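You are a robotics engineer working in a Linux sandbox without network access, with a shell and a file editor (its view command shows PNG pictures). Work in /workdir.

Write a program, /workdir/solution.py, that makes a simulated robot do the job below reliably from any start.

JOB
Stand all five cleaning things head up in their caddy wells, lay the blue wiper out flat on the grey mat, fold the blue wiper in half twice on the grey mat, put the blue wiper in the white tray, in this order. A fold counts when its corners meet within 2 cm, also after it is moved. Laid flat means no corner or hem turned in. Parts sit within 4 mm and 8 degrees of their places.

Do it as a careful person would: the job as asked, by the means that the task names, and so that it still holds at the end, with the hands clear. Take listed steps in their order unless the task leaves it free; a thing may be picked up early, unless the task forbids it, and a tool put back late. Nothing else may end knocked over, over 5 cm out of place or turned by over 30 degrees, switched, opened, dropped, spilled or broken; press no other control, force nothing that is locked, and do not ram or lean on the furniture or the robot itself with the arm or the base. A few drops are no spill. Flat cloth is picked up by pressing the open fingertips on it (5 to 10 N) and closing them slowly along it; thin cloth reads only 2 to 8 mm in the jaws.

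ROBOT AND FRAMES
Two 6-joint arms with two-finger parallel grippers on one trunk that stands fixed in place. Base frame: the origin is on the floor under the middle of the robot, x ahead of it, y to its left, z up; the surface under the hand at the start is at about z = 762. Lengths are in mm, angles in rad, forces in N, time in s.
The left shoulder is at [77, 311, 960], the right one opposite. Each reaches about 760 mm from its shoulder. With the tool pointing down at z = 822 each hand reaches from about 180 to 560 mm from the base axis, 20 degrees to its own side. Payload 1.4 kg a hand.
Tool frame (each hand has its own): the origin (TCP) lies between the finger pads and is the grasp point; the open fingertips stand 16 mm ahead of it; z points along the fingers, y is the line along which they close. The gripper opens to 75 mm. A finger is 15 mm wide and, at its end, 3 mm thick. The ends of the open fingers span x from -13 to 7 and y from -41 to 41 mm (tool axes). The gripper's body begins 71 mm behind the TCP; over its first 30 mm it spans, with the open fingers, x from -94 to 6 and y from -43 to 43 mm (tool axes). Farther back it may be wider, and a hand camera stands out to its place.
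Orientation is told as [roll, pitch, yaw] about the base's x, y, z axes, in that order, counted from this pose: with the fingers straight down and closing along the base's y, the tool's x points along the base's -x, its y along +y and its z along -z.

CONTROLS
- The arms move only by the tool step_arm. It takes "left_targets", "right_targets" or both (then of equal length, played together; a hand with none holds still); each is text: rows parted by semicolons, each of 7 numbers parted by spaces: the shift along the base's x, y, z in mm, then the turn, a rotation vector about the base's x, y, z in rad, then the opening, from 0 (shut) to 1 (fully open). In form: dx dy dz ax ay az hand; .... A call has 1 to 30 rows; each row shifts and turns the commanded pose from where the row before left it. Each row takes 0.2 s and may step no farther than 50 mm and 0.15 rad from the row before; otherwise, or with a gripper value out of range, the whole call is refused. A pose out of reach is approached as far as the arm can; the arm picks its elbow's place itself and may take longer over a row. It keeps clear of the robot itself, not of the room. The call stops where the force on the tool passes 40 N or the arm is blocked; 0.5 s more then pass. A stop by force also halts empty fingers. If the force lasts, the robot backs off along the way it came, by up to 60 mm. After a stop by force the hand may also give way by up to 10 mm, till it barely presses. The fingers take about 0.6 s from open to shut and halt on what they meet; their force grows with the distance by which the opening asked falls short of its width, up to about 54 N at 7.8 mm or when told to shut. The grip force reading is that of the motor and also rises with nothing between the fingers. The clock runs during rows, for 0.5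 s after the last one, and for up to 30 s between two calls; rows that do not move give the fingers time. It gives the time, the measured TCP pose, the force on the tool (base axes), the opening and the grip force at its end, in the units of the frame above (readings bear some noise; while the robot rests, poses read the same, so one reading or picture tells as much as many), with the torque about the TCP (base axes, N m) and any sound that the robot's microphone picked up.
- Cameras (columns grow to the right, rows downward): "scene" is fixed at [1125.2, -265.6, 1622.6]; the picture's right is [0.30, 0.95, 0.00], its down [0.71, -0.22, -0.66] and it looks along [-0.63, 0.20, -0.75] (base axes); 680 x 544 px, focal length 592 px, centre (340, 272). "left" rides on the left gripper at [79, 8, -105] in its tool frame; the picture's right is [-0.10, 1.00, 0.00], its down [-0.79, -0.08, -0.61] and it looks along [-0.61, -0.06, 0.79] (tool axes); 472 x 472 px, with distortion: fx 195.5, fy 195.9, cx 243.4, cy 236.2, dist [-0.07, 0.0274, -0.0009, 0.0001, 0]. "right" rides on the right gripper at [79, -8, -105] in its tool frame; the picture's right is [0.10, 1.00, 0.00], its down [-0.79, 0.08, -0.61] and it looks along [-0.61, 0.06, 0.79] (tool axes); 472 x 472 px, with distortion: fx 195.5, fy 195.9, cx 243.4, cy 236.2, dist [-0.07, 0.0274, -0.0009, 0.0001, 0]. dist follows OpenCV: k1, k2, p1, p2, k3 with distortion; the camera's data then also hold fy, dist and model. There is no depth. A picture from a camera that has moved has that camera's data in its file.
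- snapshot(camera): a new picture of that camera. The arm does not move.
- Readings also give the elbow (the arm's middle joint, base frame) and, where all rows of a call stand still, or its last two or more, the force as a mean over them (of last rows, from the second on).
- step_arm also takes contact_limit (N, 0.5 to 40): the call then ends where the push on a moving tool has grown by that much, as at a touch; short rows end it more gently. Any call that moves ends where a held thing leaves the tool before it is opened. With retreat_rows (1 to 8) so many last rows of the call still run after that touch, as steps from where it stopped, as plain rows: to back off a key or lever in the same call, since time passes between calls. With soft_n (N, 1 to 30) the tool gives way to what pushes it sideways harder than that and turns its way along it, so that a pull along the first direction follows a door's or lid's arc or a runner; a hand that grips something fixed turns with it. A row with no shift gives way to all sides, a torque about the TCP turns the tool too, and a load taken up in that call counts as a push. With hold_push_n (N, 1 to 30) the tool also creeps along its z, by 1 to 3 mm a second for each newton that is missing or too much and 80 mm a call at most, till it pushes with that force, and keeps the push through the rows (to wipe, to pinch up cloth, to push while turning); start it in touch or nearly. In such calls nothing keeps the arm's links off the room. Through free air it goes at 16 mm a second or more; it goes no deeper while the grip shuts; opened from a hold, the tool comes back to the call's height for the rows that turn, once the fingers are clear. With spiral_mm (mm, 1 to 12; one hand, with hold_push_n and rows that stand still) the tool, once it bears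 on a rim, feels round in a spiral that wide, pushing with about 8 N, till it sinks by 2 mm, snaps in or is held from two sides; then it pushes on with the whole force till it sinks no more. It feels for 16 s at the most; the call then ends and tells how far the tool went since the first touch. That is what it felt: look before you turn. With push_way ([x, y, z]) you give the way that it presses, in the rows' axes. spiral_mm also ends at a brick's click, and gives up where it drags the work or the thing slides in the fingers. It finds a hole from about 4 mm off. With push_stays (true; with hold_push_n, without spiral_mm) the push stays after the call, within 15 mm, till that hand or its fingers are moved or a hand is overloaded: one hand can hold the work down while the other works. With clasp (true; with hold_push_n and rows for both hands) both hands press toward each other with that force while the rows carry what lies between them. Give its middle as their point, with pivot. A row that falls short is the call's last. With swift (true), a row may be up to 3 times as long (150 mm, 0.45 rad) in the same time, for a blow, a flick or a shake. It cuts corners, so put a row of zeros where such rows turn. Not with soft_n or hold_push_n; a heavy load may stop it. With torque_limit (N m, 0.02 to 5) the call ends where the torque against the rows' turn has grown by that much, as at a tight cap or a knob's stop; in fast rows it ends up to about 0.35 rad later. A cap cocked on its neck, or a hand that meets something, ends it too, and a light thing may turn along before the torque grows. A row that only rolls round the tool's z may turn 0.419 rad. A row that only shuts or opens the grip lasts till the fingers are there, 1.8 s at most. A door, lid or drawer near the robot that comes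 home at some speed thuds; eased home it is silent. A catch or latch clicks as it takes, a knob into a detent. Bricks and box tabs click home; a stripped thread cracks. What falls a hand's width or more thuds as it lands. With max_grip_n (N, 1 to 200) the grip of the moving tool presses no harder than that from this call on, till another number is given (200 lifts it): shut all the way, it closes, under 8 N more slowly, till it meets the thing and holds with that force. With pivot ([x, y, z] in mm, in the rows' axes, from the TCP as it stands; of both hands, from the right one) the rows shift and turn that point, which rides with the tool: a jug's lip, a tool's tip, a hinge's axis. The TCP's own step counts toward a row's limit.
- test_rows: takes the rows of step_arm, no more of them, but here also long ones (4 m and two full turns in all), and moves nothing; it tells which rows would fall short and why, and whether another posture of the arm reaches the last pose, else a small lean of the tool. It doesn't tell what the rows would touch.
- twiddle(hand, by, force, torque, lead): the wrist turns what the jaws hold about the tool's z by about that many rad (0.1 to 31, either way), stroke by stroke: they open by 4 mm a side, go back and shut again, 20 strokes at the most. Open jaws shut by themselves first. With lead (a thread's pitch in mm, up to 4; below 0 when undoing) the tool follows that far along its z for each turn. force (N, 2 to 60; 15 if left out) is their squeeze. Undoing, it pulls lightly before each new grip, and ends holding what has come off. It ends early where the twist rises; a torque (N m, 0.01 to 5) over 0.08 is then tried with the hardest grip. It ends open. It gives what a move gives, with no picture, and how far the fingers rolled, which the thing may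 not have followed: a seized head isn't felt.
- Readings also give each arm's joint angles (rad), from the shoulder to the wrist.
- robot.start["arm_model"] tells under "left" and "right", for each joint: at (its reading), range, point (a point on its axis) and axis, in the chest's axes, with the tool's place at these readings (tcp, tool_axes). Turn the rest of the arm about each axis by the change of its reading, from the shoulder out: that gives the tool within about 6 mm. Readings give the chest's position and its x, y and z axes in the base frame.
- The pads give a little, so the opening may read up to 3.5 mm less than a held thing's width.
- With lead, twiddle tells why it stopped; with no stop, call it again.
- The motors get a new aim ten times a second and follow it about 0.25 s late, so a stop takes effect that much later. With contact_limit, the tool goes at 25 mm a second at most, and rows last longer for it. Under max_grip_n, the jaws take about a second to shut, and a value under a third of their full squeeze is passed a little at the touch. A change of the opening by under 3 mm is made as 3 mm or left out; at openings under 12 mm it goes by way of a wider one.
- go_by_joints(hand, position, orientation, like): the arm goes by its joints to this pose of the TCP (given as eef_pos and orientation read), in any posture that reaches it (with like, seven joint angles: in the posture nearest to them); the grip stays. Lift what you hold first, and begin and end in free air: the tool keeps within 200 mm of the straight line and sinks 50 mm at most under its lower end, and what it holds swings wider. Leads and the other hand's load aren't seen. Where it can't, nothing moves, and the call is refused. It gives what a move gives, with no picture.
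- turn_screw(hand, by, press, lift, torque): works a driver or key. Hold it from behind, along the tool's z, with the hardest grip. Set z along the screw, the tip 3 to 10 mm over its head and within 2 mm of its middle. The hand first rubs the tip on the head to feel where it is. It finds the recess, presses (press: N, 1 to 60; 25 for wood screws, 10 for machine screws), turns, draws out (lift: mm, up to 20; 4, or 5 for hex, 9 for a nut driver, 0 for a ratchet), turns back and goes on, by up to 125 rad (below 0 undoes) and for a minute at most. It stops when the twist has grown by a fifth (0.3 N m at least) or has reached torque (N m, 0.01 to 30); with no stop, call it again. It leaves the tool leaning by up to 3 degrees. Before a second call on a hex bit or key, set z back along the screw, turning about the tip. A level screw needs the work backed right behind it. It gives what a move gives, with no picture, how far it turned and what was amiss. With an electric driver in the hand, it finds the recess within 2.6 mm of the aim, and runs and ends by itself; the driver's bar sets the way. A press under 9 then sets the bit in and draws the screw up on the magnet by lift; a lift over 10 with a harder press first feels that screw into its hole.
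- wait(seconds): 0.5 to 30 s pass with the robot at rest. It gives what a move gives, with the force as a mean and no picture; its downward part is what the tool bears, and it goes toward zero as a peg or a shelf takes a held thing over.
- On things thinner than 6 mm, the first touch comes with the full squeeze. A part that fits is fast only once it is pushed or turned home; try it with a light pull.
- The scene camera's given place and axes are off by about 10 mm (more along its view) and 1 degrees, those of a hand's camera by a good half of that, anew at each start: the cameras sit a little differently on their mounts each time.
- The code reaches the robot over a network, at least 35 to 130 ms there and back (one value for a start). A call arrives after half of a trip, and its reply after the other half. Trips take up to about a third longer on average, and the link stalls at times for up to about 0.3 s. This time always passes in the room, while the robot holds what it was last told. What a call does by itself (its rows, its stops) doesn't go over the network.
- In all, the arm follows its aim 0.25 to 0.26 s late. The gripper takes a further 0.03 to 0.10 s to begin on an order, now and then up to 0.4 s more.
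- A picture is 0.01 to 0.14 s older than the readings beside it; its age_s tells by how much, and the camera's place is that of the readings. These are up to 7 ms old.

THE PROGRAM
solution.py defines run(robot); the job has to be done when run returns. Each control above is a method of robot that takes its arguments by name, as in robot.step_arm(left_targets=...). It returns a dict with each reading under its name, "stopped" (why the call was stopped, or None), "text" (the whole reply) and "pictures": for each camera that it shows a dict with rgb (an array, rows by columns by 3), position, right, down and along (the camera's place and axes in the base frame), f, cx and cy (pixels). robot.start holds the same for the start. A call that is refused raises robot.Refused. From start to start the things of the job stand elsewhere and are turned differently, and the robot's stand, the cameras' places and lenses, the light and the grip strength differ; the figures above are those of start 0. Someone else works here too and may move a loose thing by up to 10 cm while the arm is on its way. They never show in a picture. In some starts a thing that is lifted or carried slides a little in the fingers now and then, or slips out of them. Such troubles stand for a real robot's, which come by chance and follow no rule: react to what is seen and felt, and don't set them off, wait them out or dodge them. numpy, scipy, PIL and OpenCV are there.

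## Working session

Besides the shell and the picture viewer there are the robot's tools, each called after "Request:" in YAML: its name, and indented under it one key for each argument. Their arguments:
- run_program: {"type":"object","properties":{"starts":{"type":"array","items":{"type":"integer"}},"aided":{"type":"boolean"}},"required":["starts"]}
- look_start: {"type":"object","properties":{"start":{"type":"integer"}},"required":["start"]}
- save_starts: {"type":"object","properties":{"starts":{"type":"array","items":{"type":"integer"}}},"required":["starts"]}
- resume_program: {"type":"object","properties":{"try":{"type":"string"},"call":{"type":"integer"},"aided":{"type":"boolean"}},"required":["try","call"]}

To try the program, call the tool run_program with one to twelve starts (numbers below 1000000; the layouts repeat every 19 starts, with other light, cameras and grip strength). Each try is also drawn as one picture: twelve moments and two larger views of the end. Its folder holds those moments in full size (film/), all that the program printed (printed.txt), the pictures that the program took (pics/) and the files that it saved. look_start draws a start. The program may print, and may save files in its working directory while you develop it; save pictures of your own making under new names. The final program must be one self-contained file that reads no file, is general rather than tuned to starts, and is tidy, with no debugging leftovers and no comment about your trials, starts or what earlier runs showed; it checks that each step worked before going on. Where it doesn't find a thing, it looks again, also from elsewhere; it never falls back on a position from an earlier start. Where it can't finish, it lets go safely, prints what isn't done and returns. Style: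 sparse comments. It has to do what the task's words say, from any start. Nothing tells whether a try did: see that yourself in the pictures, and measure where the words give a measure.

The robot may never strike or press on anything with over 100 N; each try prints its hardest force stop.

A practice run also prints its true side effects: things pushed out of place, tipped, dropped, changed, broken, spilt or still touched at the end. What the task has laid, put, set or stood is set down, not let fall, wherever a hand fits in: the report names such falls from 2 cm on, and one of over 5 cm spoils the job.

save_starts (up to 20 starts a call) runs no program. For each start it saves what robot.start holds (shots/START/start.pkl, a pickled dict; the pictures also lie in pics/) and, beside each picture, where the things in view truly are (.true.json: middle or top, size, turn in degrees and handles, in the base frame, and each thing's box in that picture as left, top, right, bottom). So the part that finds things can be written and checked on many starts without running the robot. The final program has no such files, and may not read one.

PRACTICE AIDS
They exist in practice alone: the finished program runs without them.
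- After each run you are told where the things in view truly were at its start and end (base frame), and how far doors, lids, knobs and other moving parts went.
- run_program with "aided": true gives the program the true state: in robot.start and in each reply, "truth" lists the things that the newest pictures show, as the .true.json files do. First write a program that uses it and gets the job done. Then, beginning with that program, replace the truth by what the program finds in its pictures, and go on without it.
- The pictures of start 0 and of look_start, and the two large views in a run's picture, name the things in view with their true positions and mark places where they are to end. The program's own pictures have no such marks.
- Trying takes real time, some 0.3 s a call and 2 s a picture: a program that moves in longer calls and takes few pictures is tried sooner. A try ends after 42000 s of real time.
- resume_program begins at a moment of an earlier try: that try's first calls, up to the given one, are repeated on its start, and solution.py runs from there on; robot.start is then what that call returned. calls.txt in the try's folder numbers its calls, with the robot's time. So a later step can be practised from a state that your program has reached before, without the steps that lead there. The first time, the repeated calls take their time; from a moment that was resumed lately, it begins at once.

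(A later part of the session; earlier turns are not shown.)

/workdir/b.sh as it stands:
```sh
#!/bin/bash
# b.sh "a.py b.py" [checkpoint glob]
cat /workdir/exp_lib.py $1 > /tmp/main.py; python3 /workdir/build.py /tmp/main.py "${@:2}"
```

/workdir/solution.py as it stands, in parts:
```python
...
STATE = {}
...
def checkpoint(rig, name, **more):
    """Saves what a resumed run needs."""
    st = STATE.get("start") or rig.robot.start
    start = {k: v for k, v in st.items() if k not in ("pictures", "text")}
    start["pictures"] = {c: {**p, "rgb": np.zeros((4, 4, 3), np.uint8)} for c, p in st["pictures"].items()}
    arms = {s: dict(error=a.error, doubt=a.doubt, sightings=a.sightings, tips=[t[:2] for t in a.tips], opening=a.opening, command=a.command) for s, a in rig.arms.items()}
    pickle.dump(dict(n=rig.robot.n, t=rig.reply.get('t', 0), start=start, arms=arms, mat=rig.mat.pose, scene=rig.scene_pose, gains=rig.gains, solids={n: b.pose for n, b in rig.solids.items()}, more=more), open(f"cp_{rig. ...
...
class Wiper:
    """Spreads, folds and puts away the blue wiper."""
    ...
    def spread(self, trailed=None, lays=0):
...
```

```bash
cd /workdir && cat src/rig.py src/sheet.py src/debug.py
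```

```text
class Trouble(Exception):
    """Something that the current step can't cope with."""


def between(A, B, count):
    twist = twist_between(A, B)
    return [nudged(A, twist * (k + 1) / count) for k in range(count)]


def steps_for(A, B, speed):
    twist = twist_between(A, B)
    return max(1, int(np.ceil(max(norm(twist[:3]) / speed, norm(twist[3:]) * 335 / speed))))


def find_square(view, colour, half, z):
    """Pose of the level rectangle of this colour that stands out best from the table, with its score."""
    cell, best = 6.0, (-1.0, None)
    ticks = np.arange(-150, 151) * cell
    for yaw in np.radians(np.arange(-45, 45, 5)):
        frame = pose((450, 0, z), rot(yaw * Z))
        points = apply(frame, np.stack(np.meshgrid(ticks, ticks, [0], indexing="ij"), -1)[:, :, 0])
        own, table = (view.evidence(points, name)[0] for name in (colour, "table"))
        inner, outer = (tuple(np.round(2 * (np.array(half)[::-1] + more) / cell).astype(int) | 1) for more in (-3, 20))
        total = lambda image, size: cv2.boxFilter(image, -1, size, normalize=False, borderType=cv2.BORDER_CONSTANT)
        ring = (total(table - own, outer) - total(table - own, inner)) / (np.prod(outer) - np.prod(inner))
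        score = (total(own - table, inner) / np.prod(inner) + ring) / 2
        at = np.unravel_index(score.argmax(), score.shape)
        if score[at] > best[0]:
            best = (float(score[at]), pose(points[at], frame[:3, :3]))
    return best


class Rig:
    """The robot: motion in true poses, and pictures with true camera poses."""

    def __init__(self, robot):
        self.robot = robot
        self.arms = {side: Arm(robot.start, side) for side in SIDES}
        self.left, self.right = self.arms["left"], self.arms["right"]
        self.gains = {camera: vec(1.06, 1, 1) for camera in ("scene", *SIDES)}
        self.scene_pose = self.mat = None
        self.solids = {}
        self.reply = robot.start

    def other(self, arm):
        return self.right if arm is self.left else self.left

    def note(self, reply):
        self.reply = reply
        for arm in self.arms.values():
            arm.take(reply)

    def wait(self, seconds):
        self.note(self.robot.wait(seconds=seconds))

    def play(self, paths, openings=None, **options):
        """Plays one row for each true pose; False if the robot stopped or fell short."""
        count = max(len(path) for path in paths.values())
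        commands, grips = {}, {}
        for arm, path in paths.items():
            path = np.array(list(path) + [path[-1]] * (count - len(path)))
            joints = arm.joints_for(path)
            if (arm.chain.margin(joints) < min(-0.03, arm.chain.margin(arm.joints) - 0.03)).any():
                raise Trouble(f"a move lies beyond the {arm.side} arm's reach")
            commands[arm] = arm.chain.forward(joints)
            grips[arm] = np.broadcast_to((openings or {}).get(arm, arm.opening), count)
        rows = {arm: [] for arm in paths}
        for k in range(count):
            before = {arm: commands[arm][k - 1] if k else arm.command for arm in paths}
            parts = max(steps_for(before[arm], commands[arm][k], 49) for arm in paths)
            for arm in paths:
                twist = twist_between(before[arm], commands[arm][k]) / parts
                twist[np.abs(twist) < vec(*[0.02] * 3, *[1e-4] * 3)] = 0
                rows[arm] += [np.r_[twist, grips[arm][k]]] * parts
        for first in range(0, len(rows[arm]), 30):
            batch = {arm: rows[arm][first:first + 30] for arm in paths}
            text = {arm.side + "_targets": ";".join(" ".join(f"{v:.5f}" for v in row) for row in batch[arm]) for arm in paths}
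            self.note(self.robot.step_arm(**text, **options))
            stopped = self.reply["stopped"] or any("out of reach" in key for key in self.reply)
            for arm in paths:
                arm.opening = batch[arm][-1][6]
                for row in batch[arm]:
                    arm.command = nudged(arm.command, row[:6])
                if stopped or "hold_push_n" in options or "soft_n" in options:
                    arm.command = arm.reading
                if stopped and np.ptp(grips[arm]):
                    arm.opening = min(1.0, arm.gap / 75)
            if stopped:
                log("stopped", self.reply["stopped"], [self.reply[key] for key in self.reply if "out of reach" in key])  #DBG
                return False
        return True

    def plan(self, goals, speed=40, starts=None):
        """Straight moves, together, through one pose or a list of poses for each arm."""
        stops = {arm: [starts[arm] if starts else arm.aim, *np.reshape(goal, (-1, 4, 4))] for arm, goal in goals.items()}
        paths = {arm: [] for arm in goals}
        for k in range(1, len(next(iter(stops.values())))):
            count = max(steps_for(way[k - 1], way[k], speed) for way in stops.values())
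            for arm, way in stops.items():
                paths[arm] += between(way[k - 1], way[k], count)
        return paths

    def move(self, goals, speed=40, openings=None, **options):
        return self.play(self.plan(goals, speed), openings, **options)

    def clearance(self, paths, gap=None, skip=()):
        """For each row, the least distance of the moving arms from the things, the trunk and each other."""
        solids = [body for name, body in self.solids.items() if name not in skip]
        balls = {arm: arm.balls(paths[arm], gap) if arm in paths else arm.balls([arm.aim]) for arm in self.arms.values()}
        return np.min([apart(*balls.values()) - 10] + [room(balls[arm], solids) for arm in paths], 0)

    def allows(self, paths, margin=6, **options):
        STATE["asked"] = (self, paths, options)  #DBG
        return all(arm.reaches(path, 0.02).all() for arm, path in paths.items()) and self.clearance(paths, **options).min() > margin

    def travel(self, arm, goal, opening=None):
        """Swings the arm to a pose, over or round what is in the way."""
        if arm.tip[2] < TABLE + 35:
            self.play({arm: leaned(arm, between(arm.aim, shifted(arm.aim, 60 * Z), 3))})
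        start, gap = arm.aim, max(arm.gap, 75 * (opening or 0))
        lowest = lambda path: np.min((lambda centres, radii: centres[..., 2] - radii)(*arm.balls(path, gap)), -1)
        floor = min(TABLE + 80, lowest([start, goal]).min() - 3)
        ends = self.clearance({arm: [start, goal]}, gap).min()
        raised = lambda T, z, aside=0: leaned(arm, shifted(T, vec(0, aside * arm.sign, max(0, z - T[2, 3]))))[0]
        ways = [[]] + [[raised(start, z, aside), raised(goal, z, aside)] for aside in (0, 70) for z in (860, 920, 980, 1040)]
        ways += [[raised(start, z), self.rest_pose(arm), raised(goal, z)] for z in (920, 1020)]
        for margin in (min(25, ends - 3), min(8, ends - 5)):
            for way in ways:
                stops = [start, *way, goal]
                path = np.concatenate([self.joint_path(arm, a, b) for a, b in zip(stops, stops[1:])])
                if self.allows({arm: path}, margin, gap=gap) and lowest(path).min() > floor:
                    if self.play({arm: path}, None if opening is None else {arm: opening}):
                        return
                    raise Trouble(f"the {arm.side} arm was stopped on its way")
        raise Trouble(f"there is no free way for the {arm.side} arm")

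    def settle(self, goals, within=1.2, tries=3):
        """Aims beyond the goals by what the joints' friction holds the tools back."""
        for _ in range(tries):
            misses = {arm: level(tip_of(goal) - arm.tip) for arm, goal in goals.items()}
            aims = {arm: [shifted(arm.aim, miss)] for arm, miss in misses.items() if within < norm(miss) < 15}
            if not aims:
                break
            self.play(aims)

    def joint_path(self, arm, start, goal, speed=42):
        first, last = arm.joints_for(np.array([start, goal]))
        rough = arm.tool_at(np.linspace(first, last, 7))
        count = max(steps_for(a, b, speed / 6) for a, b in zip(rough, rough[1:]))
        return arm.tool_at(np.linspace(first, last, count + 1)[1:])

    def grip(self, openings, rows=1, **options):
        still = {arm: [arm.aim] * rows for arm in openings}
        ramps = {arm: np.linspace(arm.opening, value, rows + 1)[1:] for arm, value in openings.items()}
        return self.play(still, ramps, **options)

    def look(self, camera, picture=None):
        picture = picture or self.robot.snapshot(camera=camera)["pictures"][camera]
        view = View(picture, self.gains[camera])
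        view.name = camera
        if camera in self.arms:
            arm = self.arms[camera]
            view.pose = arm.pose @ arm.true_mount()
            for way in (-1, 1):
                view.cover(apply(arm.pose, finger_corners(arm.gap, way)))
        elif self.scene_pose is not None:
            view.pose = self.scene_pose
        for arm in self.arms.values():
            if arm.side != camera and self.scene_pose is not None:
                view.cover_balls(*arm.balls(arm.pose))
        record(self, view, picture)  #DBG
        return view

    def balance(self, view):
        ticks = np.linspace(-0.9, 0.9, 25)
        points = apply(self.mat.pose, np.stack(np.meshgrid(*np.outer(MAT_HALF, ticks), [0]), -1).reshape(-1, 3))
        pixels = view.project(points)
        colours = view.sample(pixels[view.shows(pixels)])
        colours = colours[likeness(colours, "white") > 0.1]
        if len(colours) > 40:
            grey = np.median(colours, 0)
            self.gains[view.name] = self.gains[view.name] * (140 if view.name == "scene" else grey[1]) / grey

    def find_mat(self):
        """Finds the mat, which then is the landmark for all cameras."""
        view = self.look("scene")
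        score, place = find_square(view, "white", MAT_HALF, MAT_TOP)
        self.mat = Body(MAT, place, spread_of((15, 15, 0.01), (0.001, 0.001, 4)))
        self.balance(view)
        view = self.look("scene")
        view.spread = spread_of(10, 0.7)
        align([view], [self.mat], (14, 8, 4, 2, 2))
        self.mat.spread, self.scene_pose = None, view.pose
        return score > 0.3 and self.mat.share > 0.5

    def learn(self, arm):
        """Takes a picture with the hand's camera and improves the arm's model from the mat in it."""
        view = self.look(arm.side)
        self.register(arm, view)
        return view

    def register(self, arm, view):
        view.spread = arm.camera_spread(arm.joints)
        doubt = np.sqrt(np.diag(view.spread))
        reach = min(40, 3 + 2 * doubt[:3].max() + 450 * doubt[3:].max())
        told = view.pose
        if not arm.sightings:
            view.pose = shifted(told, self.mat.pose[:3, 3] - find_square(view, "white", MAT_HALF, MAT_TOP)[1][:3, 3])
        align([view], [self.mat], [r for r in (40, 28, 18, 12, 8, 5) if r <= 1.4 * reach] + [3, 2, 2])
        view.spread = None
        log("register", arm.side, "reach %.0f found %.0f share %.2f" % (reach, self.mat.found, self.mat.share),  #DBG
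            twist_between(told, view.pose) * vec(1, 1, 1, 57.3, 57.3, 57.3))  #DBG
        if self.mat.found < 50 or self.mat.share < 0.45:
            view.pose = told
            return False
        if not self.left.sightings + self.right.sightings:
            # The hand knows its place better than the scene camera knows the mat's.
            shift = (arm.reading - view.pose @ inv(arm.mount))[:3, 3] * vec(1, 1, 0)
            view.pose, self.mat.pose, self.scene_pose = (shifted(T, shift) for T in (view.pose, self.mat.pose, self.scene_pose))
        arm.add_sighting(view, arm.joints)
        arm.calibrate()
        return True

    def calibrate(self, arm):
        """Shows the mat to the hand's camera from several postures."""
        centre, side = self.mat.pose[:3, 3], arm.sign
        looks = [(-20, 20, 235, 0.0, 0.15, 0.0), (10, 110, 200, -0.9, 0.3, -0.6), (30, -40, 180, 0.7, 0.35, 0.0),
                 (110, 90, 190, -1.5, 0.55, 0.0), (-70, 120, 170, -0.5, 0.5, -1.6), (-60, 10, 240, 0.2, 0.55, 0.2),
                 (-40, 170, 230, -1.3, 0.3, 1.0)]
        for x, y, z, yaw, lean, way in looks:
            place = centre + vec(x, y * side, z)
            place[0] = max(place[0], 350)
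            for back in range(0, 200, 20):
                goal = tool_pose(place - back * unit((place - arm.chain.base) * vec(1, 1, 0)), yaw * side, lean, way * side)
                if arm.reaches(goal, 0.08):
                    self.play({arm: self.joint_path(arm, arm.aim, goal)}, {arm: 1.0})
                    self.wait(0.5)
                    view = self.look(arm.side)
                    if self.register(arm, view):
                        if len(arm.sightings) == 1:
                            self.balance(view)
                        arm.add_fingertips(view)
                    break
        if len(arm.sightings) < 3:
            raise Trouble(f"the {arm.side} hand's camera could not be calibrated on the mat")
        arm.calibrate()

    def rest_pose(self, arm):
        return tool_pose((270, 440 * arm.sign, 1010), 0.5 * arm.sign, 0.15, 0.6 * arm.sign)

    def park(self, *arms):
        for arm in arms or sorted(self.arms.values(), key=lambda arm: arm.tip[0]):
            if norm(twist_between(arm.aim, self.rest_pose(arm))) > 5:
                self.travel(arm, self.rest_pose(arm))
def crossing(first, second):
    """Where two level lines, each a point and a direction, meet."""
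    (p, u), (q, v) = first, second
    sine = np.cross(u, v)[2]
    return p + u * np.cross(q - p, v)[2] / (sine if abs(sine) > 1e-3 else 1e-3)


def line_through(points):
    ux, uy, x, y = cv2.fitLine(np.float32(points[:, :2]), cv2.DIST_HUBER, 2.0, 0.01, 0.01).ravel()
    return vec(x, y, MAT_TOP), vec(ux, uy, 0)


Corner = namedtuple("Corner", "index point inward angle")


class Sheet:
    """The wiper's outline as seen from above, pieced together from pictures."""

    CELL = 2.0
    GRID = np.stack(np.meshgrid(np.arange(140, 900, CELL), np.arange(-720, 520, CELL), [MAT_TOP], indexing="ij"), -1)[:, :, 0]

    def __init__(self, view, solids=(), z=MAT_TOP):
        self.z = z
        self.blue = view.evidence(self.GRID + (z + 1.5 - MAT_TOP) * Z, "wiper")[0]
        for solid in solids:
            self.blue[solid.gap(self.GRID + 5 * Z) < 5] = 0
        self.trace()

    def refine(self, view, centre, radius=90):
        """Takes a part of the outline from a closer picture; what stands up is cut back by both pictures."""
        near = np.linalg.norm((self.GRID - centre)[..., :2], axis=-1) < radius
        blue, shown = view.evidence(self.GRID[near] + (self.z + 1.5 - MAT_TOP) * Z, "wiper")
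        if shown[self.blue[near] > 0.5].any() and blue[shown & (self.blue[near] > 0.5)].mean() < 0.4:
            raise Trouble("the blue wiper isn't where it was seen")
        self.blue[near] = np.where(shown, np.minimum(blue, ndimage.maximum_filter(self.blue, 9)[near]), self.blue[near])
        self.trace()

    def trace(self):
        mask = cv2.morphologyEx(np.uint8(self.blue > 0.55), cv2.MORPH_OPEN, np.ones((2, 2), np.uint8), anchor=(0, 0))
        mask = np.roll(mask, (1, 1), (0, 1))
        contour = max(cv2.findContours(mask, cv2.RETR_EXTERNAL, cv2.CHAIN_APPROX_NONE)[0], key=cv2.contourArea, default=None)
        if contour is None or cv2.contourArea(contour) * self.CELL ** 2 < 4000:
            raise Trouble("the blue wiper isn't in sight")
        ring = ndimage.gaussian_filter1d(self.GRID[contour[:, 0, 1], contour[:, 0, 0]], 1.0, axis=0, mode="wrap")
        twice = np.cross(ring, np.roll(ring, -1, 0))[:, 2].sum()
        ring = np.concatenate([ring, ring[:1]])[::1 if twice > 0 else -1]
        run = np.r_[0, np.cumsum(np.linalg.norm(np.diff(ring, axis=0), axis=1))]
        self.ring = np.stack([np.interp(np.arange(0, run[-1], self.CELL), run, ring[:, k]) for k in range(3)], 1)
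        self.area = abs(twice) / 2 + run[-1] * self.CELL / 2
        self.box = np.c_[cv2.boxPoints(cv2.minAreaRect(np.float32(self.ring[:, :2]))), np.full(4, MAT_TOP)]
        self.middle = self.box.mean(0)
        self.corners = self.find_corners()

    def stretch(self, first, last):
        return self.ring[np.arange(first, first + (last - first) % len(self.ring) + 1) % len(self.ring)]

    def find_corners(self):
        before, after = (unit(np.roll(self.ring, k, 0) - self.ring) for k in (12, -12))
        angles = np.arctan2(np.cross(after, before)[:, 2], (after * before).sum(1)) % (2 * np.pi)
        corners = []
        for k in np.flatnonzero((angles == ndimage.minimum_filter1d(angles, 21, mode="wrap")) & (angles < 2.5)):
            point = crossing(line_through(self.stretch(k - 14, k - 3)), line_through(self.stretch(k + 3, k + 14)))
            corners.append(Corner(k, point if norm(point - self.ring[k]) < 7 else self.ring[k], unit(before[k] + after[k]), angles[k]))
        return corners

    def corner_near(self, point):
        return min(self.corners, key=lambda corner: norm(corner.point - point) + 15 * corner.angle)

    def edge_point(self, point, out):
        """The outermost place of the outline on a line through the point."""
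        aside = np.abs(np.cross(self.ring - point, out)[:, 2])
        reach = ((self.ring - point) @ out)[aside < max(6, aside.min() + 1)]
        return point + out * np.median(reach[reach > reach.max() - 8])

    def quad(self):
        """The four corners, counter-clockwise, at which the outline's sides would meet."""
        corners = self.box[np.argsort([bearing(corner - self.middle) for corner in self.box])]
        for reach in (40, 20):
            lines = []
            for a, b in zip(corners, np.roll(corners, -1, 0)):
                along, across = (self.ring - a) @ (b - a) / norm(b - a) ** 2, np.cross(self.ring - a, unit(b - a))[:, 2]
                side = self.ring[(np.abs(along - 0.5) < 0.42) & (np.abs(across) < reach)]
                lines.append(line_through(side) if len(side) > 20 else (a, unit(b - a)))
            corners = np.array([crossing(lines[k - 1], lines[k]) for k in range(4)])
        return corners

    def misfit(self, length, width):
        """By how many mm the outline departs from a rectangle of this size: in its sides' lengths, and in shape."""
        corners = self.quad()
        ends = np.roll(corners, -1, 0)
        sides = np.linalg.norm(ends - corners, axis=1)
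        size = min(np.abs(sides - np.tile(pair, 2)).max() for pair in ((length, width), (width, length)))
        stray = np.abs([np.cross(self.ring - a, unit(b - a))[:, 2] for a, b in zip(corners, ends)]).min(0).max()
        blunt = np.linalg.norm(self.ring[:, None] - corners, axis=2).min(0).max()
        return float(size), float(max(stray, blunt - 3))
import pickle, os, base64, zlib
np.set_printoptions(precision=1, suppress=True, linewidth=200)
LOG = []
STATE = {}
def log(*a):
    with open("dbg.txt", "a") as f:
        print("[%.0f #%d]" % (STATE["rig"].reply.get("t", 0), STATE["rig"].robot.n) if "rig" in STATE else "", *a, file=f)
class Spy:
    def __init__(s, robot):
        s.r = robot; s.start = robot.start; s.Refused = robot.Refused; s.truth = robot.start.get("truth"); s.n = 0
    def __getattr__(s, name):
        f = getattr(s.r, name)
        def call(**k):
            r = f(**k); s.n += 1
            if name == "snapshot": s.truth = r.get("truth")
            return r
        return call
def record(rig, view, picture):
    STATE["rig"] = rig
    view.number = rig.robot.n
    LOG.append(dict(n=rig.robot.n, cam=view.name, view=view, lens={k: v for k, v in picture.items() if k != "rgb"}, gain=rig.gains[view.name].copy(),
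                    truth=rig.robot.truth, tools={s: a.pose for s, a in rig.arms.items()}, gaps={s: a.gap for s, a in rig.arms.items()},
                    joints={s: a.joints for s, a in rig.arms.items()}, t=rig.reply.get("t"), tag=STATE.get("tag")))
    for e in LOG[-12:-11]:
        if "view" in e: e["pose"] = e.pop("view").pose
def dump(rig, **more):
    out = [{**{k: v for k, v in e.items() if k != "view"}, **({"pose": e["view"].pose} if "view" in e else {})} for e in LOG]
    arms = {s: dict(error=a.error, doubt=a.doubt, mount=a.mount, tips=[t[:2] for t in a.tips], sightings=a.sightings) for s, a in rig.arms.items()}
    start = {k: v for k, v in rig.robot.start.items() if k != "pictures"}
    pickle.dump(dict(log=out, arms=arms, mat=rig.mat.pose if rig.mat else None, scene=rig.scene_pose, start=start, gains=rig.gains, **more), open("log.pkl", "wb"))
def truth(rig, name):
    return next((t for t in rig.robot.truth or [] if name in t["name"]), None)
def checkpoint(rig, name, **more):
    """Saves what a resumed run needs."""
    st = STATE.get("start") or rig.robot.start
    start = {k: v for k, v in st.items() if k not in ("pictures", "text")}
    start["pictures"] = {c: {**p, "rgb": np.zeros((4, 4, 3), np.uint8)} for c, p in st["pictures"].items()}
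    arms = {s: dict(error=a.error, doubt=a.doubt, sightings=a.sightings, tips=[t[:2] for t in a.tips], opening=a.opening, command=a.command) for s, a in rig.arms.items()}
    pickle.dump(dict(n=rig.robot.n, t=rig.reply.get('t', 0), start=start, arms=arms, mat=rig.mat.pose, scene=rig.scene_pose, gains=rig.gains, solids={n: b.pose for n, b in rig.solids.items()}, more=more), open(f"cp_{rig.robot.n:04d}_{name}.pkl", "wb"))
def restore(robot):
    Ds = [pickle.loads(zlib.decompress(base64.b64decode(r))) for r in RESUME]
    D = min(Ds, key=lambda D: sum(norm(np.array(D['start']['arm_model'][s]['tcp']) * 0 + D['arms'][s]['command'][:3, 3] - robot.start[s + '_eef_pos']) for s in SIDES) + 10 * abs(D.get('t', 0) - robot.start['t']))
    spy = Spy(robot); now = spy.start; spy.start = STATE["start"] = D["start"]; spy.n = D["n"]
    rig = Rig(spy); STATE["rig"] = rig
    rig.mat, rig.scene_pose, rig.gains = Body(MAT, D["mat"]), D["scene"], D["gains"]
    rig.solids = {n: Body({**SHAPES, 'caddy': CADDY, 'tray': TRAY}[n], T) for n, T in D.get('solids', {}).items()}
    rig.note(now)
    for s, a in rig.arms.items():
        a.__dict__.update(D["arms"][s]); v = View(D["start"]["pictures"][s]); a.tips = [(*t, v.pixels) for t in a.tips]
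    return rig, D["more"]
def fixed(rig, p):
    c = np.array(next(t for t in rig.robot.start['truth'] if t['name'] == 'grey mat')['top']); c[2] = MAT_TOP
    return apply(rig.mat.pose @ inv(pose(c)), p)
def own_corners(rig):
    t = truth(rig, 'blue wiper')
    return t and fixed(rig, np.array(t['own_corners']))
def report(w):
    t = truth(w.rig, 'blue wiper'); S = w.sheet
    if not t: return log('SURVEY area %.2f' % (S.area / SIDE ** 2), np.array(S.misfit(SIDE, SIDE)))
    c = STATE['own'] = own_corners(w.rig); d = np.linalg.norm(c[:, None] - c, axis=2); q = S.quad()
    log('SURVEY open', t['lies_open'], 'area %.2f' % (S.area / SIDE ** 2), 'misfit', np.array(S.misfit(SIDE, SIDE)), 'quad', np.linalg.norm(q - np.roll(q, 1, 0), axis=1).round(),
        'D', d[np.triu_indices(4, 1)].round(), 'z', (c[:, 2] - MAT_TOP).round(), 'top', t['top_z'])
def judge(w, what, *points):
    LOG[-1].setdefault('marks', []).extend(points)
    if 'own' in STATE:
        d = np.linalg.norm((np.array(points)[:, None] - STATE['own'])[..., :2], axis=2); log('CHOICE', what, d.argmin(1), d.min(1).round())
def why():
    if 'asked' not in STATE: return ''
    rig, paths, o = STATE['asked']; b = {a: a.balls(np.array(paths[a]) if a in paths else [a.aim], o.get('gap')) for a in rig.arms.values()}; out = []
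    for a, p in paths.items():
        q = a.joints_for(np.array(p)); m = a.chain.margin(q); j = np.minimum(q - a.chain.range[:, 0] - vec(0, 0, .25, 0, .1, 0), a.chain.range[:, 1] - q)[m.argmin()].argmin()
        near = min((room(b[a], [s]).min(), n) for n, s in rig.solids.items())
        out.append('%s reach %.2f %d/%d j%d beam %.0f room %.0f %s' % (a.side[0], m.min(), m.argmin(), len(m), j, room(b[a], []).min(), *near))
    return '; '.join(out) + ' apart %.0f' % apart(*b.values()).min()
RESUME = None
```

```bash
cd /workdir && cat > exp_a.py <<'E'
def main(rig):
    STATE['go on']=False; STATE['steps']=3
    w=Wiper(rig); w.spread(STATE['more'].get('trailed'), STATE['more'].get('lays',0)); checkpoint(rig,'flat')
E
./b.sh exp_a.py && wc solution.py && cat lg.sh sv.py sh.py
```

```text
 1457  9057 74707 solution.py
#!/bin/bash
# lg.sh NNN : compact logs
for d in $(ls -d /workdir/runs/$1_start* | sort -V); do echo -n "== ${d##*start} "; grep -h "SURVEY\|CHOICE\|TROUBLE\|span\|stopped\|Error\|GAP\|NOTE" $d/dbg.txt | sed -E 's/^\[[0-9]+ #([0-9]+)\] SURVEY open ([0-9.]+) .*misfit (\[[^]]*\]).* D (\[[^]]*\]) z (\[[^]]*\]).*/|#\1 \2/; s/^\[[0-9]+ #[0-9]+\] //; s/span ([0-9]+).*/s\1/; s/CHOICE //; s/NOTE //; s/lifted (.)[a-z]+ GAP /\1/; s/stopped stopped in row.*held thing left.*/LEFT/; s/\. *\]/]/g; s/\[ +/[/g' | cut -c1-200 | tr '\n' ' '; echo; done
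exec(open('dev.py').read())
# sv.py 'run globs' ncols [cell] [tags]: top views of the surveys
ims=[]; cell=float(sys.argv[3]) if len(sys.argv)>3 else 2; tags=(sys.argv[4] if len(sys.argv)>4 else 'survey').split(','); nc=int(sys.argv[2])
for g in sys.argv[1].split():
  for run in sorted(glob.glob('runs/'+g),key=lambda r:(r[:9],len(r),r)):
    if not os.path.exists(run+'/log.pkl'): continue
    D=load_run(run); row=[]
    for e in D['log']:
        if e['cam']=='scene' and e['tag'] in tags:
            v=view_of(e)
            try: S=Sheet(v)
            except Trouble: continue
            im,f=top_view(v,S.middle,half=220,cell=cell); im=np.ascontiguousarray(np.clip(im*1.15,0,255).astype(np.uint8))
            for p in e.get('marks',[]): cv2.circle(im,tuple(int(x) for x in f(p)),7,(0,255,0),1,cv2.LINE_AA)
            t=tdict(e['truth'] or []).get('blue wiper')
            if t:
                for k,p in enumerate(fixed_of(D,np.array(t['own_corners']))): q=f(v.on_level(v.project(p),763)); dots(im,q,(255,0,0),r=2); text(im,k,q+3,(255,60,60),0.4)
            text(im,f"{run[14:]} #{e['n']} {t['lies_open'] if t else ''}"); row.append(im)
    ims+=row+[row[0]*0]*(-len(row)%nc if os.environ.get('ROWS') else 0) if row else []
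save('a',grid(ims,nc))
exec(open('dev.py').read())
# sh.py run tags(comma) [ncols] [scale]: crops round the wiper
D=load_run('runs/'+sys.argv[1]); tags=sys.argv[2].split(','); s=float(sys.argv[4]) if len(sys.argv)>4 else 2; ims=[]
for e in D['log']:
    if not e['tag'] or not any(e['tag'].startswith(t) for t in tags): continue
    v=view_of(e); t=tdict(e['truth'] or []).get('blue wiper'); im=np.clip(v.image*1.15,0,255).astype(np.uint8)
    if e['cam']=='scene':
        im=up(im,s); m=v.project(D['mat'][:3,3]).astype(int)
        if t: px=v.project(fixed_of(D,np.array(t['own_corners']))); m=px.mean(0).astype(int); dots(im,px,(255,0,0),s,2)
        m=np.clip(m,(130,110),(550,434)); im=np.ascontiguousarray(im[int((m[1]-110)*s):int((m[1]+110)*s),int((m[0]-130)*s):int((m[0]+130)*s)])
    else:
        im=np.ascontiguousarray(up(im,s)[int(110*s):int(330*s),int(110*s):int(370*s)])
    text(im,f"#{e['n']} {e['cam']} {e['tag']} "+(str(t['lies_open']) if t else '')); ims.append(im)
save('a',grid(ims,int(sys.argv[3]) if len(sys.argv)>3 else 4))
```

Request:
run_program:
  starts: [0,1,2,3,4,5,6,7,8,9]
  aided: true

```text
start 0: the program ran to its end; ended at 232 s after 149 calls; force stops 0; side effects: none; picture: runs/040_start0/film.png
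truly, at the start (base frame, mm): cleaning caddy middle [390.0, 441.0, 778.0], turned -166.0 degrees; alcohol dispenser middle [415.0, 206.0, 806.0], turned 11.0 degrees; swab tube middle [405.0, 326.0, 803.0], turned 45.0 degrees; flux pen middle [266.0, 281.0, 767.0], turned 1.0 degrees; board brush middle [335.0, 279.0, 776.0], turned 3.0 degrees; cleaning gel bottle middle [536.0, 252.0, 804.0], turned 68.0 degrees; blue wiper middle [356.0, -339.0, 783.0], its own corners [[290.0, -286.0, 769.0], [348.0, -405.0, 761.0], [368.0, -409.0, 761.0], [383.0, -223.0, 763.0]], 27% lying open; grey mat top [455.0, -50.0, 762.0], turned -90.0 degrees; wiper tray top [600.0, -375.0, 764.0], turned -90.0 degrees; white tray middle [600.0, -375.0, 772.0], turned -90.0 degrees
truly, at the end (base frame, mm): cleaning caddy middle [390.0, 441.0, 778.0], turned -166.0 degrees; alcohol dispenser middle [415.0, 206.0, 806.0], turned 11.0 degrees; swab tube middle [405.0, 326.0, 803.0], turned 45.0 degrees; flux pen middle [266.0, 281.0, 767.0], turned 1.0 degrees; board brush middle [335.0, 279.0, 776.0], turned 3.0 degrees; cleaning gel bottle middle [536.0, 252.0, 804.0], turned 68.0 degrees; blue wiper middle [439.0, -38.0, 763.0], its own corners [[581.0, -189.0, 763.0], [588.0, 105.0, 765.0], [294.0, 113.0, 763.0], [293.0, -182.0, 763.0]], 98% lying open; grey mat top [455.0, -50.0, 762.0], turned -90.0 degrees; wiper tray top [600.0, -375.0, 764.0], turned -90.0 degrees; white tray middle [600.0, -375.0, 772.0], turned -90.0 degrees
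EXCEPTION

start 1: the program ran to its end; ended at 217 s after 143 calls; force stops 0; side effects: none; picture: runs/040_start1/film.png
truly, at the start (base frame, mm): cleaning caddy middle [528.0, 207.0, 779.0], turned 106.0 degrees; alcohol dispenser middle [410.0, 150.0, 806.0], turned -85.0 degrees; swab tube middle [412.0, 240.0, 803.0], turned -127.0 degrees; flux pen middle [236.0, 288.0, 767.0], turned 164.0 degrees; board brush middle [334.0, 226.0, 776.0], turned 0.0 degrees; cleaning gel bottle middle [347.0, 129.0, 804.0], turned -113.0 degrees; blue wiper middle [314.0, -441.0, 784.0], its own corners [[269.0, -379.0, 762.0], [291.0, -492.0, 772.0], [319.0, -508.0, 761.0], [362.0, -343.0, 761.0]], 23% lying open; grey mat top [455.0, -100.0, 762.0], turned -90.0 degrees; wiper tray top [635.0, -425.0, 764.0], turned -83.0 degrees; white tray middle [635.0, -425.0, 772.0], turned -83.0 degrees
truly, at the end (base frame, mm): cleaning caddy middle [528.0, 207.0, 779.0], turned 106.0 degrees; alcohol dispenser middle [410.0, 150.0, 806.0], turned -85.0 degrees; swab tube middle [412.0, 240.0, 803.0], turned -127.0 degrees; flux pen middle [236.0, 288.0, 767.0], turned 164.0 degrees; board brush middle [334.0, 226.0, 776.0], turned 0.0 degrees; cleaning gel bottle middle [347.0, 129.0, 804.0], turned -113.0 degrees; blue wiper middle [431.0, -118.0, 764.0], its own corners [[291.0, -21.0, 763.0], [562.0, 35.0, 763.0], [586.0, -259.0, 763.0], [288.0, -268.0, 763.0]], 95% lying open; grey mat top [455.0, -100.0, 762.0], turned -90.0 degrees; wiper tray top [635.0, -425.0, 764.0], turned -83.0 degrees; white tray middle [635.0, -425.0, 772.0], turned -83.0 degrees
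EXCEPTION

start 2: the program ran to its end; ended at 252 s after 146 calls; force stops 0; side effects: none; picture: runs/040_start2/film.png
truly, at the start (base frame, mm): cleaning caddy middle [511.0, 219.0, 779.0], turned 111.0 degrees; alcohol dispenser middle [398.0, 198.0, 806.0], turned 71.0 degrees; swab tube middle [390.0, 267.0, 803.0], turned -8.0 degrees; flux pen middle [243.0, 273.0, 777.0], turned -3.0 degrees; board brush middle [286.0, 275.0, 776.0], turned 0.0 degrees; cleaning gel bottle middle [275.0, 395.0, 804.0], turned 141.0 degrees; blue wiper middle [301.0, -392.0, 778.0], its own corners [[234.0, -342.0, 761.0], [266.0, -470.0, 788.0], [317.0, -462.0, 772.0], [351.0, -276.0, 761.0]], 30% lying open; grey mat top [405.0, -50.0, 762.0], turned -90.0 degrees; wiper tray top [571.0, -380.0, 764.0], turned -95.0 degrees; white tray middle [571.0, -380.0, 772.0], turned -95.0 degrees
truly, at the end (base frame, mm): cleaning caddy middle [511.0, 219.0, 779.0], turned 111.0 degrees; alcohol dispenser middle [398.0, 198.0, 806.0], turned 71.0 degrees; swab tube middle [390.0, 267.0, 803.0], turned -8.0 degrees; flux pen middle [243.0, 273.0, 777.0], turned -3.0 degrees; board brush middle [286.0, 275.0, 776.0], turned 0.0 degrees; cleaning gel bottle middle [275.0, 395.0, 804.0], turned 141.0 degrees; blue wiper middle [424.0, -72.0, 763.0], its own corners [[574.0, -209.0, 763.0], [286.0, -224.0, 763.0], [287.0, 68.0, 777.0], [566.0, 81.0, 765.0]], 97% lying open; grey mat top [405.0, -50.0, 762.0], turned -90.0 degrees; wiper tray top [571.0, -380.0, 764.0], turned -95.0 degrees; white tray middle [571.0, -380.0, 772.0], turned -95.0 degrees; white plastic bag middle [631.0, 560.0, 788.0]
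EXCEPTION

start 3: the program ran to its end; ended at 230 s after 127 calls; force stops 0; side effects: none; picture: runs/040_start3/film.png
truly, at the start (base frame, mm): cleaning caddy middle [514.0, 508.0, 778.0], turned 103.0 degrees; alcohol dispenser middle [524.0, 282.0, 806.0], turned -141.0 degrees; swab tube middle [414.0, 513.0, 803.0], turned -1.0 degrees; flux pen middle [347.0, 408.0, 767.0], turned 15.0 degrees; board brush middle [293.0, 379.0, 776.0], turned 3.0 degrees; cleaning gel bottle middle [409.0, 344.0, 804.0], turned 85.0 degrees; blue wiper middle [289.0, -260.0, 779.0], its own corners [[230.0, -208.0, 761.0], [260.0, -343.0, 761.0], [331.0, -325.0, 774.0], [337.0, -153.0, 761.0]], 27% lying open; grey mat top [405.0, 50.0, 762.0], turned -90.0 degrees; wiper tray top [628.0, -277.0, 764.0], turned -88.0 degrees
truly, at the end (base frame, mm): cleaning caddy middle [514.0, 508.0, 778.0], turned 103.0 degrees; alcohol dispenser middle [524.0, 282.0, 806.0], turned -141.0 degrees; swab tube middle [414.0, 513.0, 803.0], turned -1.0 degrees; flux pen middle [347.0, 408.0, 767.0], turned 15.0 degrees; board brush middle [293.0, 379.0, 776.0], turned 3.0 degrees; cleaning gel bottle middle [409.0, 344.0, 804.0], turned 85.0 degrees; blue wiper middle [301.0, -274.0, 777.0], its own corners [[293.0, -276.0, 761.0], [244.0, -281.0, 788.0], [365.0, -243.0, 773.0], [347.0, -341.0, 774.0]], 22% lying open; grey mat top [405.0, 50.0, 762.0], turned -90.0 degrees; wiper tray top [628.0, -277.0, 764.0], turned -88.0 degrees
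EXCEPTION

start 4: the program ran to its end; ended at 230 s after 146 calls; force stops 0; side effects: none; picture: runs/040_start4/film.png
truly, at the start (base frame, mm): cleaning caddy middle [582.0, 373.0, 778.0], turned -88.0 degrees; alcohol dispenser middle [486.0, 301.0, 806.0], turned -71.0 degrees; swab tube middle [470.0, 513.0, 803.0], turned -132.0 degrees; flux pen middle [312.0, 366.0, 767.0], turned -5.0 degrees; board brush middle [386.0, 376.0, 776.0], turned 0.0 degrees; cleaning gel bottle middle [720.0, 378.0, 804.0], turned -149.0 degrees; blue wiper middle [402.0, -250.0, 780.0], its own corners [[353.0, -205.0, 762.0], [352.0, -314.0, 782.0], [437.0, -320.0, 772.0], [475.0, -178.0, 761.0]], 25% lying open; grey mat top [505.0, 50.0, 762.0], turned -90.0 degrees; wiper tray top [668.0, -266.0, 764.0], turned -86.0 degrees
truly, at the end (base frame, mm): cleaning caddy middle [582.0, 373.0, 778.0], turned -88.0 degrees; alcohol dispenser middle [486.0, 301.0, 806.0], turned -71.0 degrees; swab tube middle [470.0, 513.0, 803.0], turned -132.0 degrees; flux pen middle [312.0, 366.0, 767.0], turned -5.0 degrees; board brush middle [386.0, 376.0, 776.0], turned 0.0 degrees; cleaning gel bottle middle [720.0, 378.0, 804.0], turned -149.0 degrees; blue wiper middle [471.0, 38.0, 765.0], its own corners [[614.0, 183.0, 763.0], [335.0, 173.0, 763.0], [406.0, -83.0, 764.0], [591.0, -87.0, 763.0]], 87% lying open; grey mat top [505.0, 50.0, 762.0], turned -90.0 degrees; wiper tray top [668.0, -266.0, 764.0], turned -86.0 degrees
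EXCEPTION

start 5: the program ran to its end; ended at 304 s after 162 calls; force stops 0; side effects: none; picture: runs/040_start5/film.png
truly, at the start (base frame, mm): cleaning caddy middle [617.0, 363.0, 778.0], turned 118.0 degrees; alcohol dispenser middle [532.0, 200.0, 808.0], turned 84.0 degrees; swab tube middle [348.0, 455.0, 803.0], turned -98.0 degrees; flux pen middle [433.0, 408.0, 767.0], turned 12.0 degrees; board brush middle [386.0, 326.0, 776.0], turned 0.0 degrees; cleaning gel bottle middle [488.0, 325.0, 804.0], turned 19.0 degrees; blue wiper middle [406.0, -305.0, 781.0], its own corners [[349.0, -243.0, 763.0], [373.0, -376.0, 776.0], [420.0, -378.0, 782.0], [451.0, -212.0, 761.0]], 26% lying open; grey mat top [505.0, 0.0, 762.0], turned -90.0 degrees; wiper tray top [650.0, -325.0, 764.0], turned -90.0 degrees
truly, at the end (base frame, mm): cleaning caddy middle [617.0, 363.0, 778.0], turned 118.0 degrees; alcohol dispenser middle [532.0, 200.0, 808.0], turned 84.0 degrees; swab tube middle [348.0, 455.0, 803.0], turned -98.0 degrees; flux pen middle [433.0, 408.0, 767.0], turned 12.0 degrees; board brush middle [386.0, 326.0, 776.0], turned 0.0 degrees; cleaning gel bottle middle [488.0, 325.0, 804.0], turned 19.0 degrees; blue wiper middle [351.0, -66.0, 769.0], its own corners [[387.0, 125.0, 770.0], [385.0, -96.0, 768.0], [339.0, -159.0, 771.0], [430.0, -44.0, 769.0]], 43% lying open; grey mat top [505.0, 0.0, 762.0], turned -90.0 degrees; wiper tray top [650.0, -325.0, 764.0], turned -90.0 degrees
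EXCEPTION

start 6: the program ran to its end; ended at 183 s after 117 calls; force stops 0; side effects: none; picture: runs/040_start6/film.png
truly, at the start (base frame, mm): cleaning caddy middle [584.0, 328.0, 778.0], turned 80.0 degrees; alcohol dispenser middle [381.0, 247.0, 806.0], turned -101.0 degrees; swab tube middle [445.0, 327.0, 803.0], turned 67.0 degrees; flux pen middle [197.0, 372.0, 768.0], turned -179.0 degrees; board brush middle [283.0, 325.0, 776.0], turned -1.0 degrees; cleaning gel bottle middle [290.0, 440.0, 804.0], turned 176.0 degrees; blue wiper middle [300.0, -296.0, 782.0], its own corners [[245.0, -243.0, 761.0], [271.0, -364.0, 768.0], [300.0, -360.0, 782.0], [360.0, -226.0, 760.0]], 27% lying open; grey mat top [405.0, 0.0, 762.0], turned -90.0 degrees; wiper tray top [564.0, -329.0, 764.0], turned -85.0 degrees; white plastic bag middle [631.0, 610.0, 788.0]
truly, at the end (base frame, mm): cleaning caddy middle [584.0, 328.0, 778.0], turned 80.0 degrees; alcohol dispenser middle [381.0, 247.0, 806.0], turned -101.0 degrees; swab tube middle [445.0, 327.0, 803.0], turned 67.0 degrees; flux pen middle [197.0, 372.0, 768.0], turned -179.0 degrees; board brush middle [283.0, 325.0, 776.0], turned -1.0 degrees; cleaning gel bottle middle [290.0, 440.0, 804.0], turned 176.0 degrees; blue wiper middle [416.0, -23.0, 763.0], its own corners [[269.0, 120.0, 763.0], [559.0, 126.0, 763.0], [567.0, -166.0, 763.0], [294.0, -165.0, 783.0]], 97% lying open; grey mat top [405.0, 0.0, 762.0], turned -90.0 degrees; wiper tray top [564.0, -329.0, 764.0], turned -85.0 degrees; white tray middle [564.0, -329.0, 772.0], turned -85.0 degrees

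start 7: the program ran to its end; ended at 263 s after 157 calls; force stops 0; side effects: none; picture: runs/040_start7/film.png
truly, at the start (base frame, mm): cleaning caddy middle [527.0, 471.0, 778.0], turned -147.0 degrees; alcohol dispenser middle [405.0, 338.0, 806.0], turned -57.0 degrees; swab tube middle [371.0, 465.0, 803.0], turned -90.0 degrees; flux pen middle [244.0, 432.0, 777.0], turned 0.0 degrees; board brush middle [288.0, 425.0, 776.0], turned -3.0 degrees; cleaning gel bottle middle [229.0, 342.0, 804.0], turned -93.0 degrees; blue wiper middle [313.0, -239.0, 779.0], its own corners [[264.0, -199.0, 761.0], [279.0, -318.0, 770.0], [318.0, -296.0, 789.0], [380.0, -165.0, 761.0]], 27% lying open; grey mat top [405.0, 100.0, 762.0], turned -90.0 degrees; wiper tray top [618.0, -209.0, 764.0], turned -77.0 degrees; white tray middle [618.0, -209.0, 772.0], turned -77.0 degrees
truly, at the end (base frame, mm): cleaning caddy middle [527.0, 471.0, 778.0], turned -147.0 degrees; alcohol dispenser middle [405.0, 338.0, 806.0], turned -57.0 degrees; swab tube middle [371.0, 465.0, 803.0], turned -90.0 degrees; flux pen middle [244.0, 432.0, 777.0], turned 0.0 degrees; board brush middle [288.0, 425.0, 776.0], turned -3.0 degrees; cleaning gel bottle middle [229.0, 342.0, 804.0], turned -93.0 degrees; blue wiper middle [417.0, 89.0, 763.0], its own corners [[561.0, -60.0, 763.0], [291.0, -40.0, 763.0], [270.0, 233.0, 765.0], [568.0, 230.0, 763.0]], 98% lying open; grey mat top [405.0, 100.0, 762.0], turned -90.0 degrees; wiper tray top [618.0, -209.0, 764.0], turned -77.0 degrees
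EXCEPTION

start 8: the program ran to its end; ended at 221 s after 145 calls; force stops 0; side effects: none; picture: runs/040_start8/film.png
truly, at the start (base frame, mm): cleaning caddy middle [611.0, 398.0, 778.0], turned -58.0 degrees; alcohol dispenser middle [416.0, 303.0, 806.0], turned -81.0 degrees; swab tube middle [417.0, 563.0, 803.0], turned -175.0 degrees; flux pen middle [265.0, 374.0, 767.0], turned 3.0 degrees; board brush middle [339.0, 380.0, 776.0], turned 4.0 degrees; cleaning gel bottle middle [345.0, 492.0, 804.0], turned 33.0 degrees; blue wiper middle [346.0, -326.0, 778.0], its own corners [[289.0, -260.0, 761.0], [323.0, -385.0, 763.0], [345.0, -394.0, 788.0], [391.0, -211.0, 761.0]], 28% lying open; grey mat top [455.0, 50.0, 762.0], turned -90.0 degrees; wiper tray top [631.0, -288.0, 764.0], turned -89.0 degrees
truly, at the end (base frame, mm): cleaning caddy middle [611.0, 398.0, 778.0], turned -58.0 degrees; alcohol dispenser middle [416.0, 303.0, 806.0], turned -81.0 degrees; swab tube middle [417.0, 563.0, 803.0], turned -175.0 degrees; flux pen middle [265.0, 374.0, 767.0], turned 3.0 degrees; board brush middle [339.0, 380.0, 776.0], turned 4.0 degrees; cleaning gel bottle middle [345.0, 492.0, 804.0], turned 33.0 degrees; blue wiper middle [439.0, 40.0, 764.0], its own corners [[579.0, 189.0, 765.0], [308.0, 167.0, 783.0], [301.0, -109.0, 763.0], [586.0, -104.0, 764.0]], 96% lying open; grey mat top [455.0, 50.0, 762.0], turned -90.0 degrees; wiper tray top [631.0, -288.0, 764.0], turned -89.0 degrees
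EXCEPTION

start 9: the program ran to its end; ended at 241 s after 160 calls; force stops 0; side effects: none; picture: runs/040_start9/film.png
truly, at the start (base frame, mm): cleaning caddy middle [579.0, 476.0, 778.0], turned 77.0 degrees; alcohol dispenser middle [437.0, 350.0, 806.0], turned -117.0 degrees; swab tube middle [455.0, 484.0, 803.0], turned -92.0 degrees; flux pen middle [294.0, 432.0, 777.0], turned 0.0 degrees; board brush middle [336.0, 426.0, 776.0], turned 0.0 degrees; cleaning gel bottle middle [435.0, 537.0, 804.0], turned -179.0 degrees; blue wiper middle [342.0, -263.0, 778.0], its own corners [[303.0, -215.0, 766.0], [286.0, -331.0, 761.0], [356.0, -329.0, 803.0], [406.0, -142.0, 761.0]], 32% lying open; grey mat top [455.0, 100.0, 762.0], turned -90.0 degrees; wiper tray top [611.0, -238.0, 764.0], turned -89.0 degrees
truly, at the end (base frame, mm): cleaning caddy middle [579.0, 476.0, 778.0], turned 77.0 degrees; alcohol dispenser middle [437.0, 350.0, 806.0], turned -117.0 degrees; swab tube middle [455.0, 484.0, 803.0], turned -92.0 degrees; flux pen middle [294.0, 432.0, 777.0], turned 0.0 degrees; board brush middle [336.0, 426.0, 776.0], turned 0.0 degrees; cleaning gel bottle middle [435.0, 537.0, 804.0], turned -179.0 degrees; blue wiper middle [439.0, 86.0, 763.0], its own corners [[291.0, -61.0, 764.0], [309.0, 219.0, 763.0], [585.0, 235.0, 763.0], [586.0, -58.0, 763.0]], 98% lying open; grey mat top [455.0, 100.0, 762.0], turned -90.0 degrees; wiper tray top [611.0, -238.0, 764.0], turned -89.0 degrees
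EXCEPTION
```

```bash
cd /workdir; ./lg.sh 040; rm -f v/a.png; ROWS=1 python3 sv.py '040_start[0-4]' 5 1.7; cp v/a.png v/a1.png;  ROWS=1 python3 sv.py '040_start[5-9]' 5 1.7
```

```text
== 0 |#48 0.27 drag [3] [1] r1.5 variant 0 |#63 0.41 tip [1] [4] l1.9 s323 |#91 0.6 hem [0 1] [3. 6] r1.9 l1.9 s222 |#120 0.97 hem [2 3] [4. 2] r1.9 l1.9 s219 |#149 0.98 
== 1 |#45 0.23 drag [3] [4] r2.1 variant 0 |#60 0.22 tip [0] [9] l2.1 s219 |#83 0.63 hem [2 1] [3. 3] r1.6 l1.8 s204 |#115 0.96 hem [0 3] [5. 2] r1.8 l1.8 s217 |#143 0.95 
== 2 |#48 0.3 drag [3] [7] r0.0 r1.7 variant 1 |#72 0.4 tip [1] [32] TROUBLE the hands can't get at the blue wiper r reach 0.12 11/34 j3 beam 94 room 81 tray apart 265 |#76 0.45 drag [1] [34] r1.9 variant 1 |#90 0.28 tip [3] [8] l1.3 s315 |#116 0.54 hem [0 3] [2. 1] r1.7 l1.9 s221 |#146 0.97 
== 3 |#48 0.27 drag [3] [6] r1.1 variant 1 |#63 0.35 tip [1] [5] TROUBLE the hands can't get at the blue wiper l reach 0.24 0/20 j3 beam 11 room 11 alcohol dispenser apart 34 |#70 0.36 drag [1] [4] r2.2 variant 1 |#84 0.32 tip [2] [2] l1.8 s252 TROUBLE there is no room to lay the blue wiper down r reach 0.39 0/12 j2 beam 45 room 45 alcohol dispenser; l reach 0.37 0/12 j2 beam 60 room 60 alcohol dispenser apart 1 |#108 0.29 drag [3] [4] r2.2 variant 1 |#123 0.2 tip [0] [115] TROUBLE the hands can't get at the blue wiper r reach 0.11 12/35 j3 beam 85 room 85 alcohol dispenser apart 241 |#127 0.22 
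== 4 |#48 0.25 drag [3] [26] r1.7 variant 0 |#63 0.42 tip [1] [65] l1.7 s254 |#87 0.48 hem [3 0] [38.  4] r1.7 l1.7 s221 |#118 0.87 hem [1 2] [11.  6] r2.0 l2.0 s200 |#146 0.87 
== 5 |#48 0.26 drag [3] [0] r1.6 variant 1 |#63 0.33 tip [1] [11] l1.6 s235 TROUBLE there is no room to lay the blue wiper down r reach 0.35 0/12 j2 beam 83 room 83 alcohol dispenser; l reach 0.33 0/12 j2 beam 100 room 100 alcohol dispenser apart -8 |#84 0.26 drag [0] [75] r1.9 variant 1 |#98 0.26 tip [2] [33] l2.5 s206 TROUBLE there is no room to lay the blue wiper down r reach 0.32 0/12 j2 beam 83 room 83 alcohol dispenser; l reach 0.32 0/12 j2 beam 58 room 58 alcohol dispenser apart -20 |#122 0.24 drag [2] [33] r2.7 variant 1 |#136 0.34 tip [0] [7] l1.6 s285 |#162 0.43 
== 6 |#48 0.27 drag [3] [20] r2.0 variant 0 |#62 0.34 tip [0] [48] l1.7 s267 |#88 0.59 hem [2 1] [6. 1] r1.4 l1.4 s219 |#117 0.97 
== 7 |#48 0.27 drag [3] [35] r1.8 variant 1 |#64 0.34 tip [1] [16] TROUBLE the hands can't get at the blue wiper r reach 0.17 12/35 j3 beam 79 room 79 alcohol dispenser apart 231 |#68 0.35 drag [1] [64] r1.8 variant 1 |#83 0.31 tip [2] [92] l0.0 l0.0 l1.8 s263 |#128 0.46 hem [0 3] [4. 3] r1.4 l1.4 s221 |#157 0.98 
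== 8 |#48 0.28 drag [3] [3] r1.6 variant 0 |#62 0.39 tip [1] [26] l2.1 s293 |#87 0.48 hem [3 0] [5. 1] r2.1 l2.1 s205 |#115 0.51 hem [3 0] [2. 3] r1.8 l1.6 s220 |#145 0.96 
== 9 |#48 0.32 drag [3] [4] r0.0 r2.0 variant 1 |#74 0.34 tip [1] [6] l2.0 s252 |#98 0.45 hem [3 2] [11.  1] r0.8 l2.0 s225 |#131 0.96 hem [1 0] [16.  5] r2.0 l2.3 s215 |#160 0.98 
```

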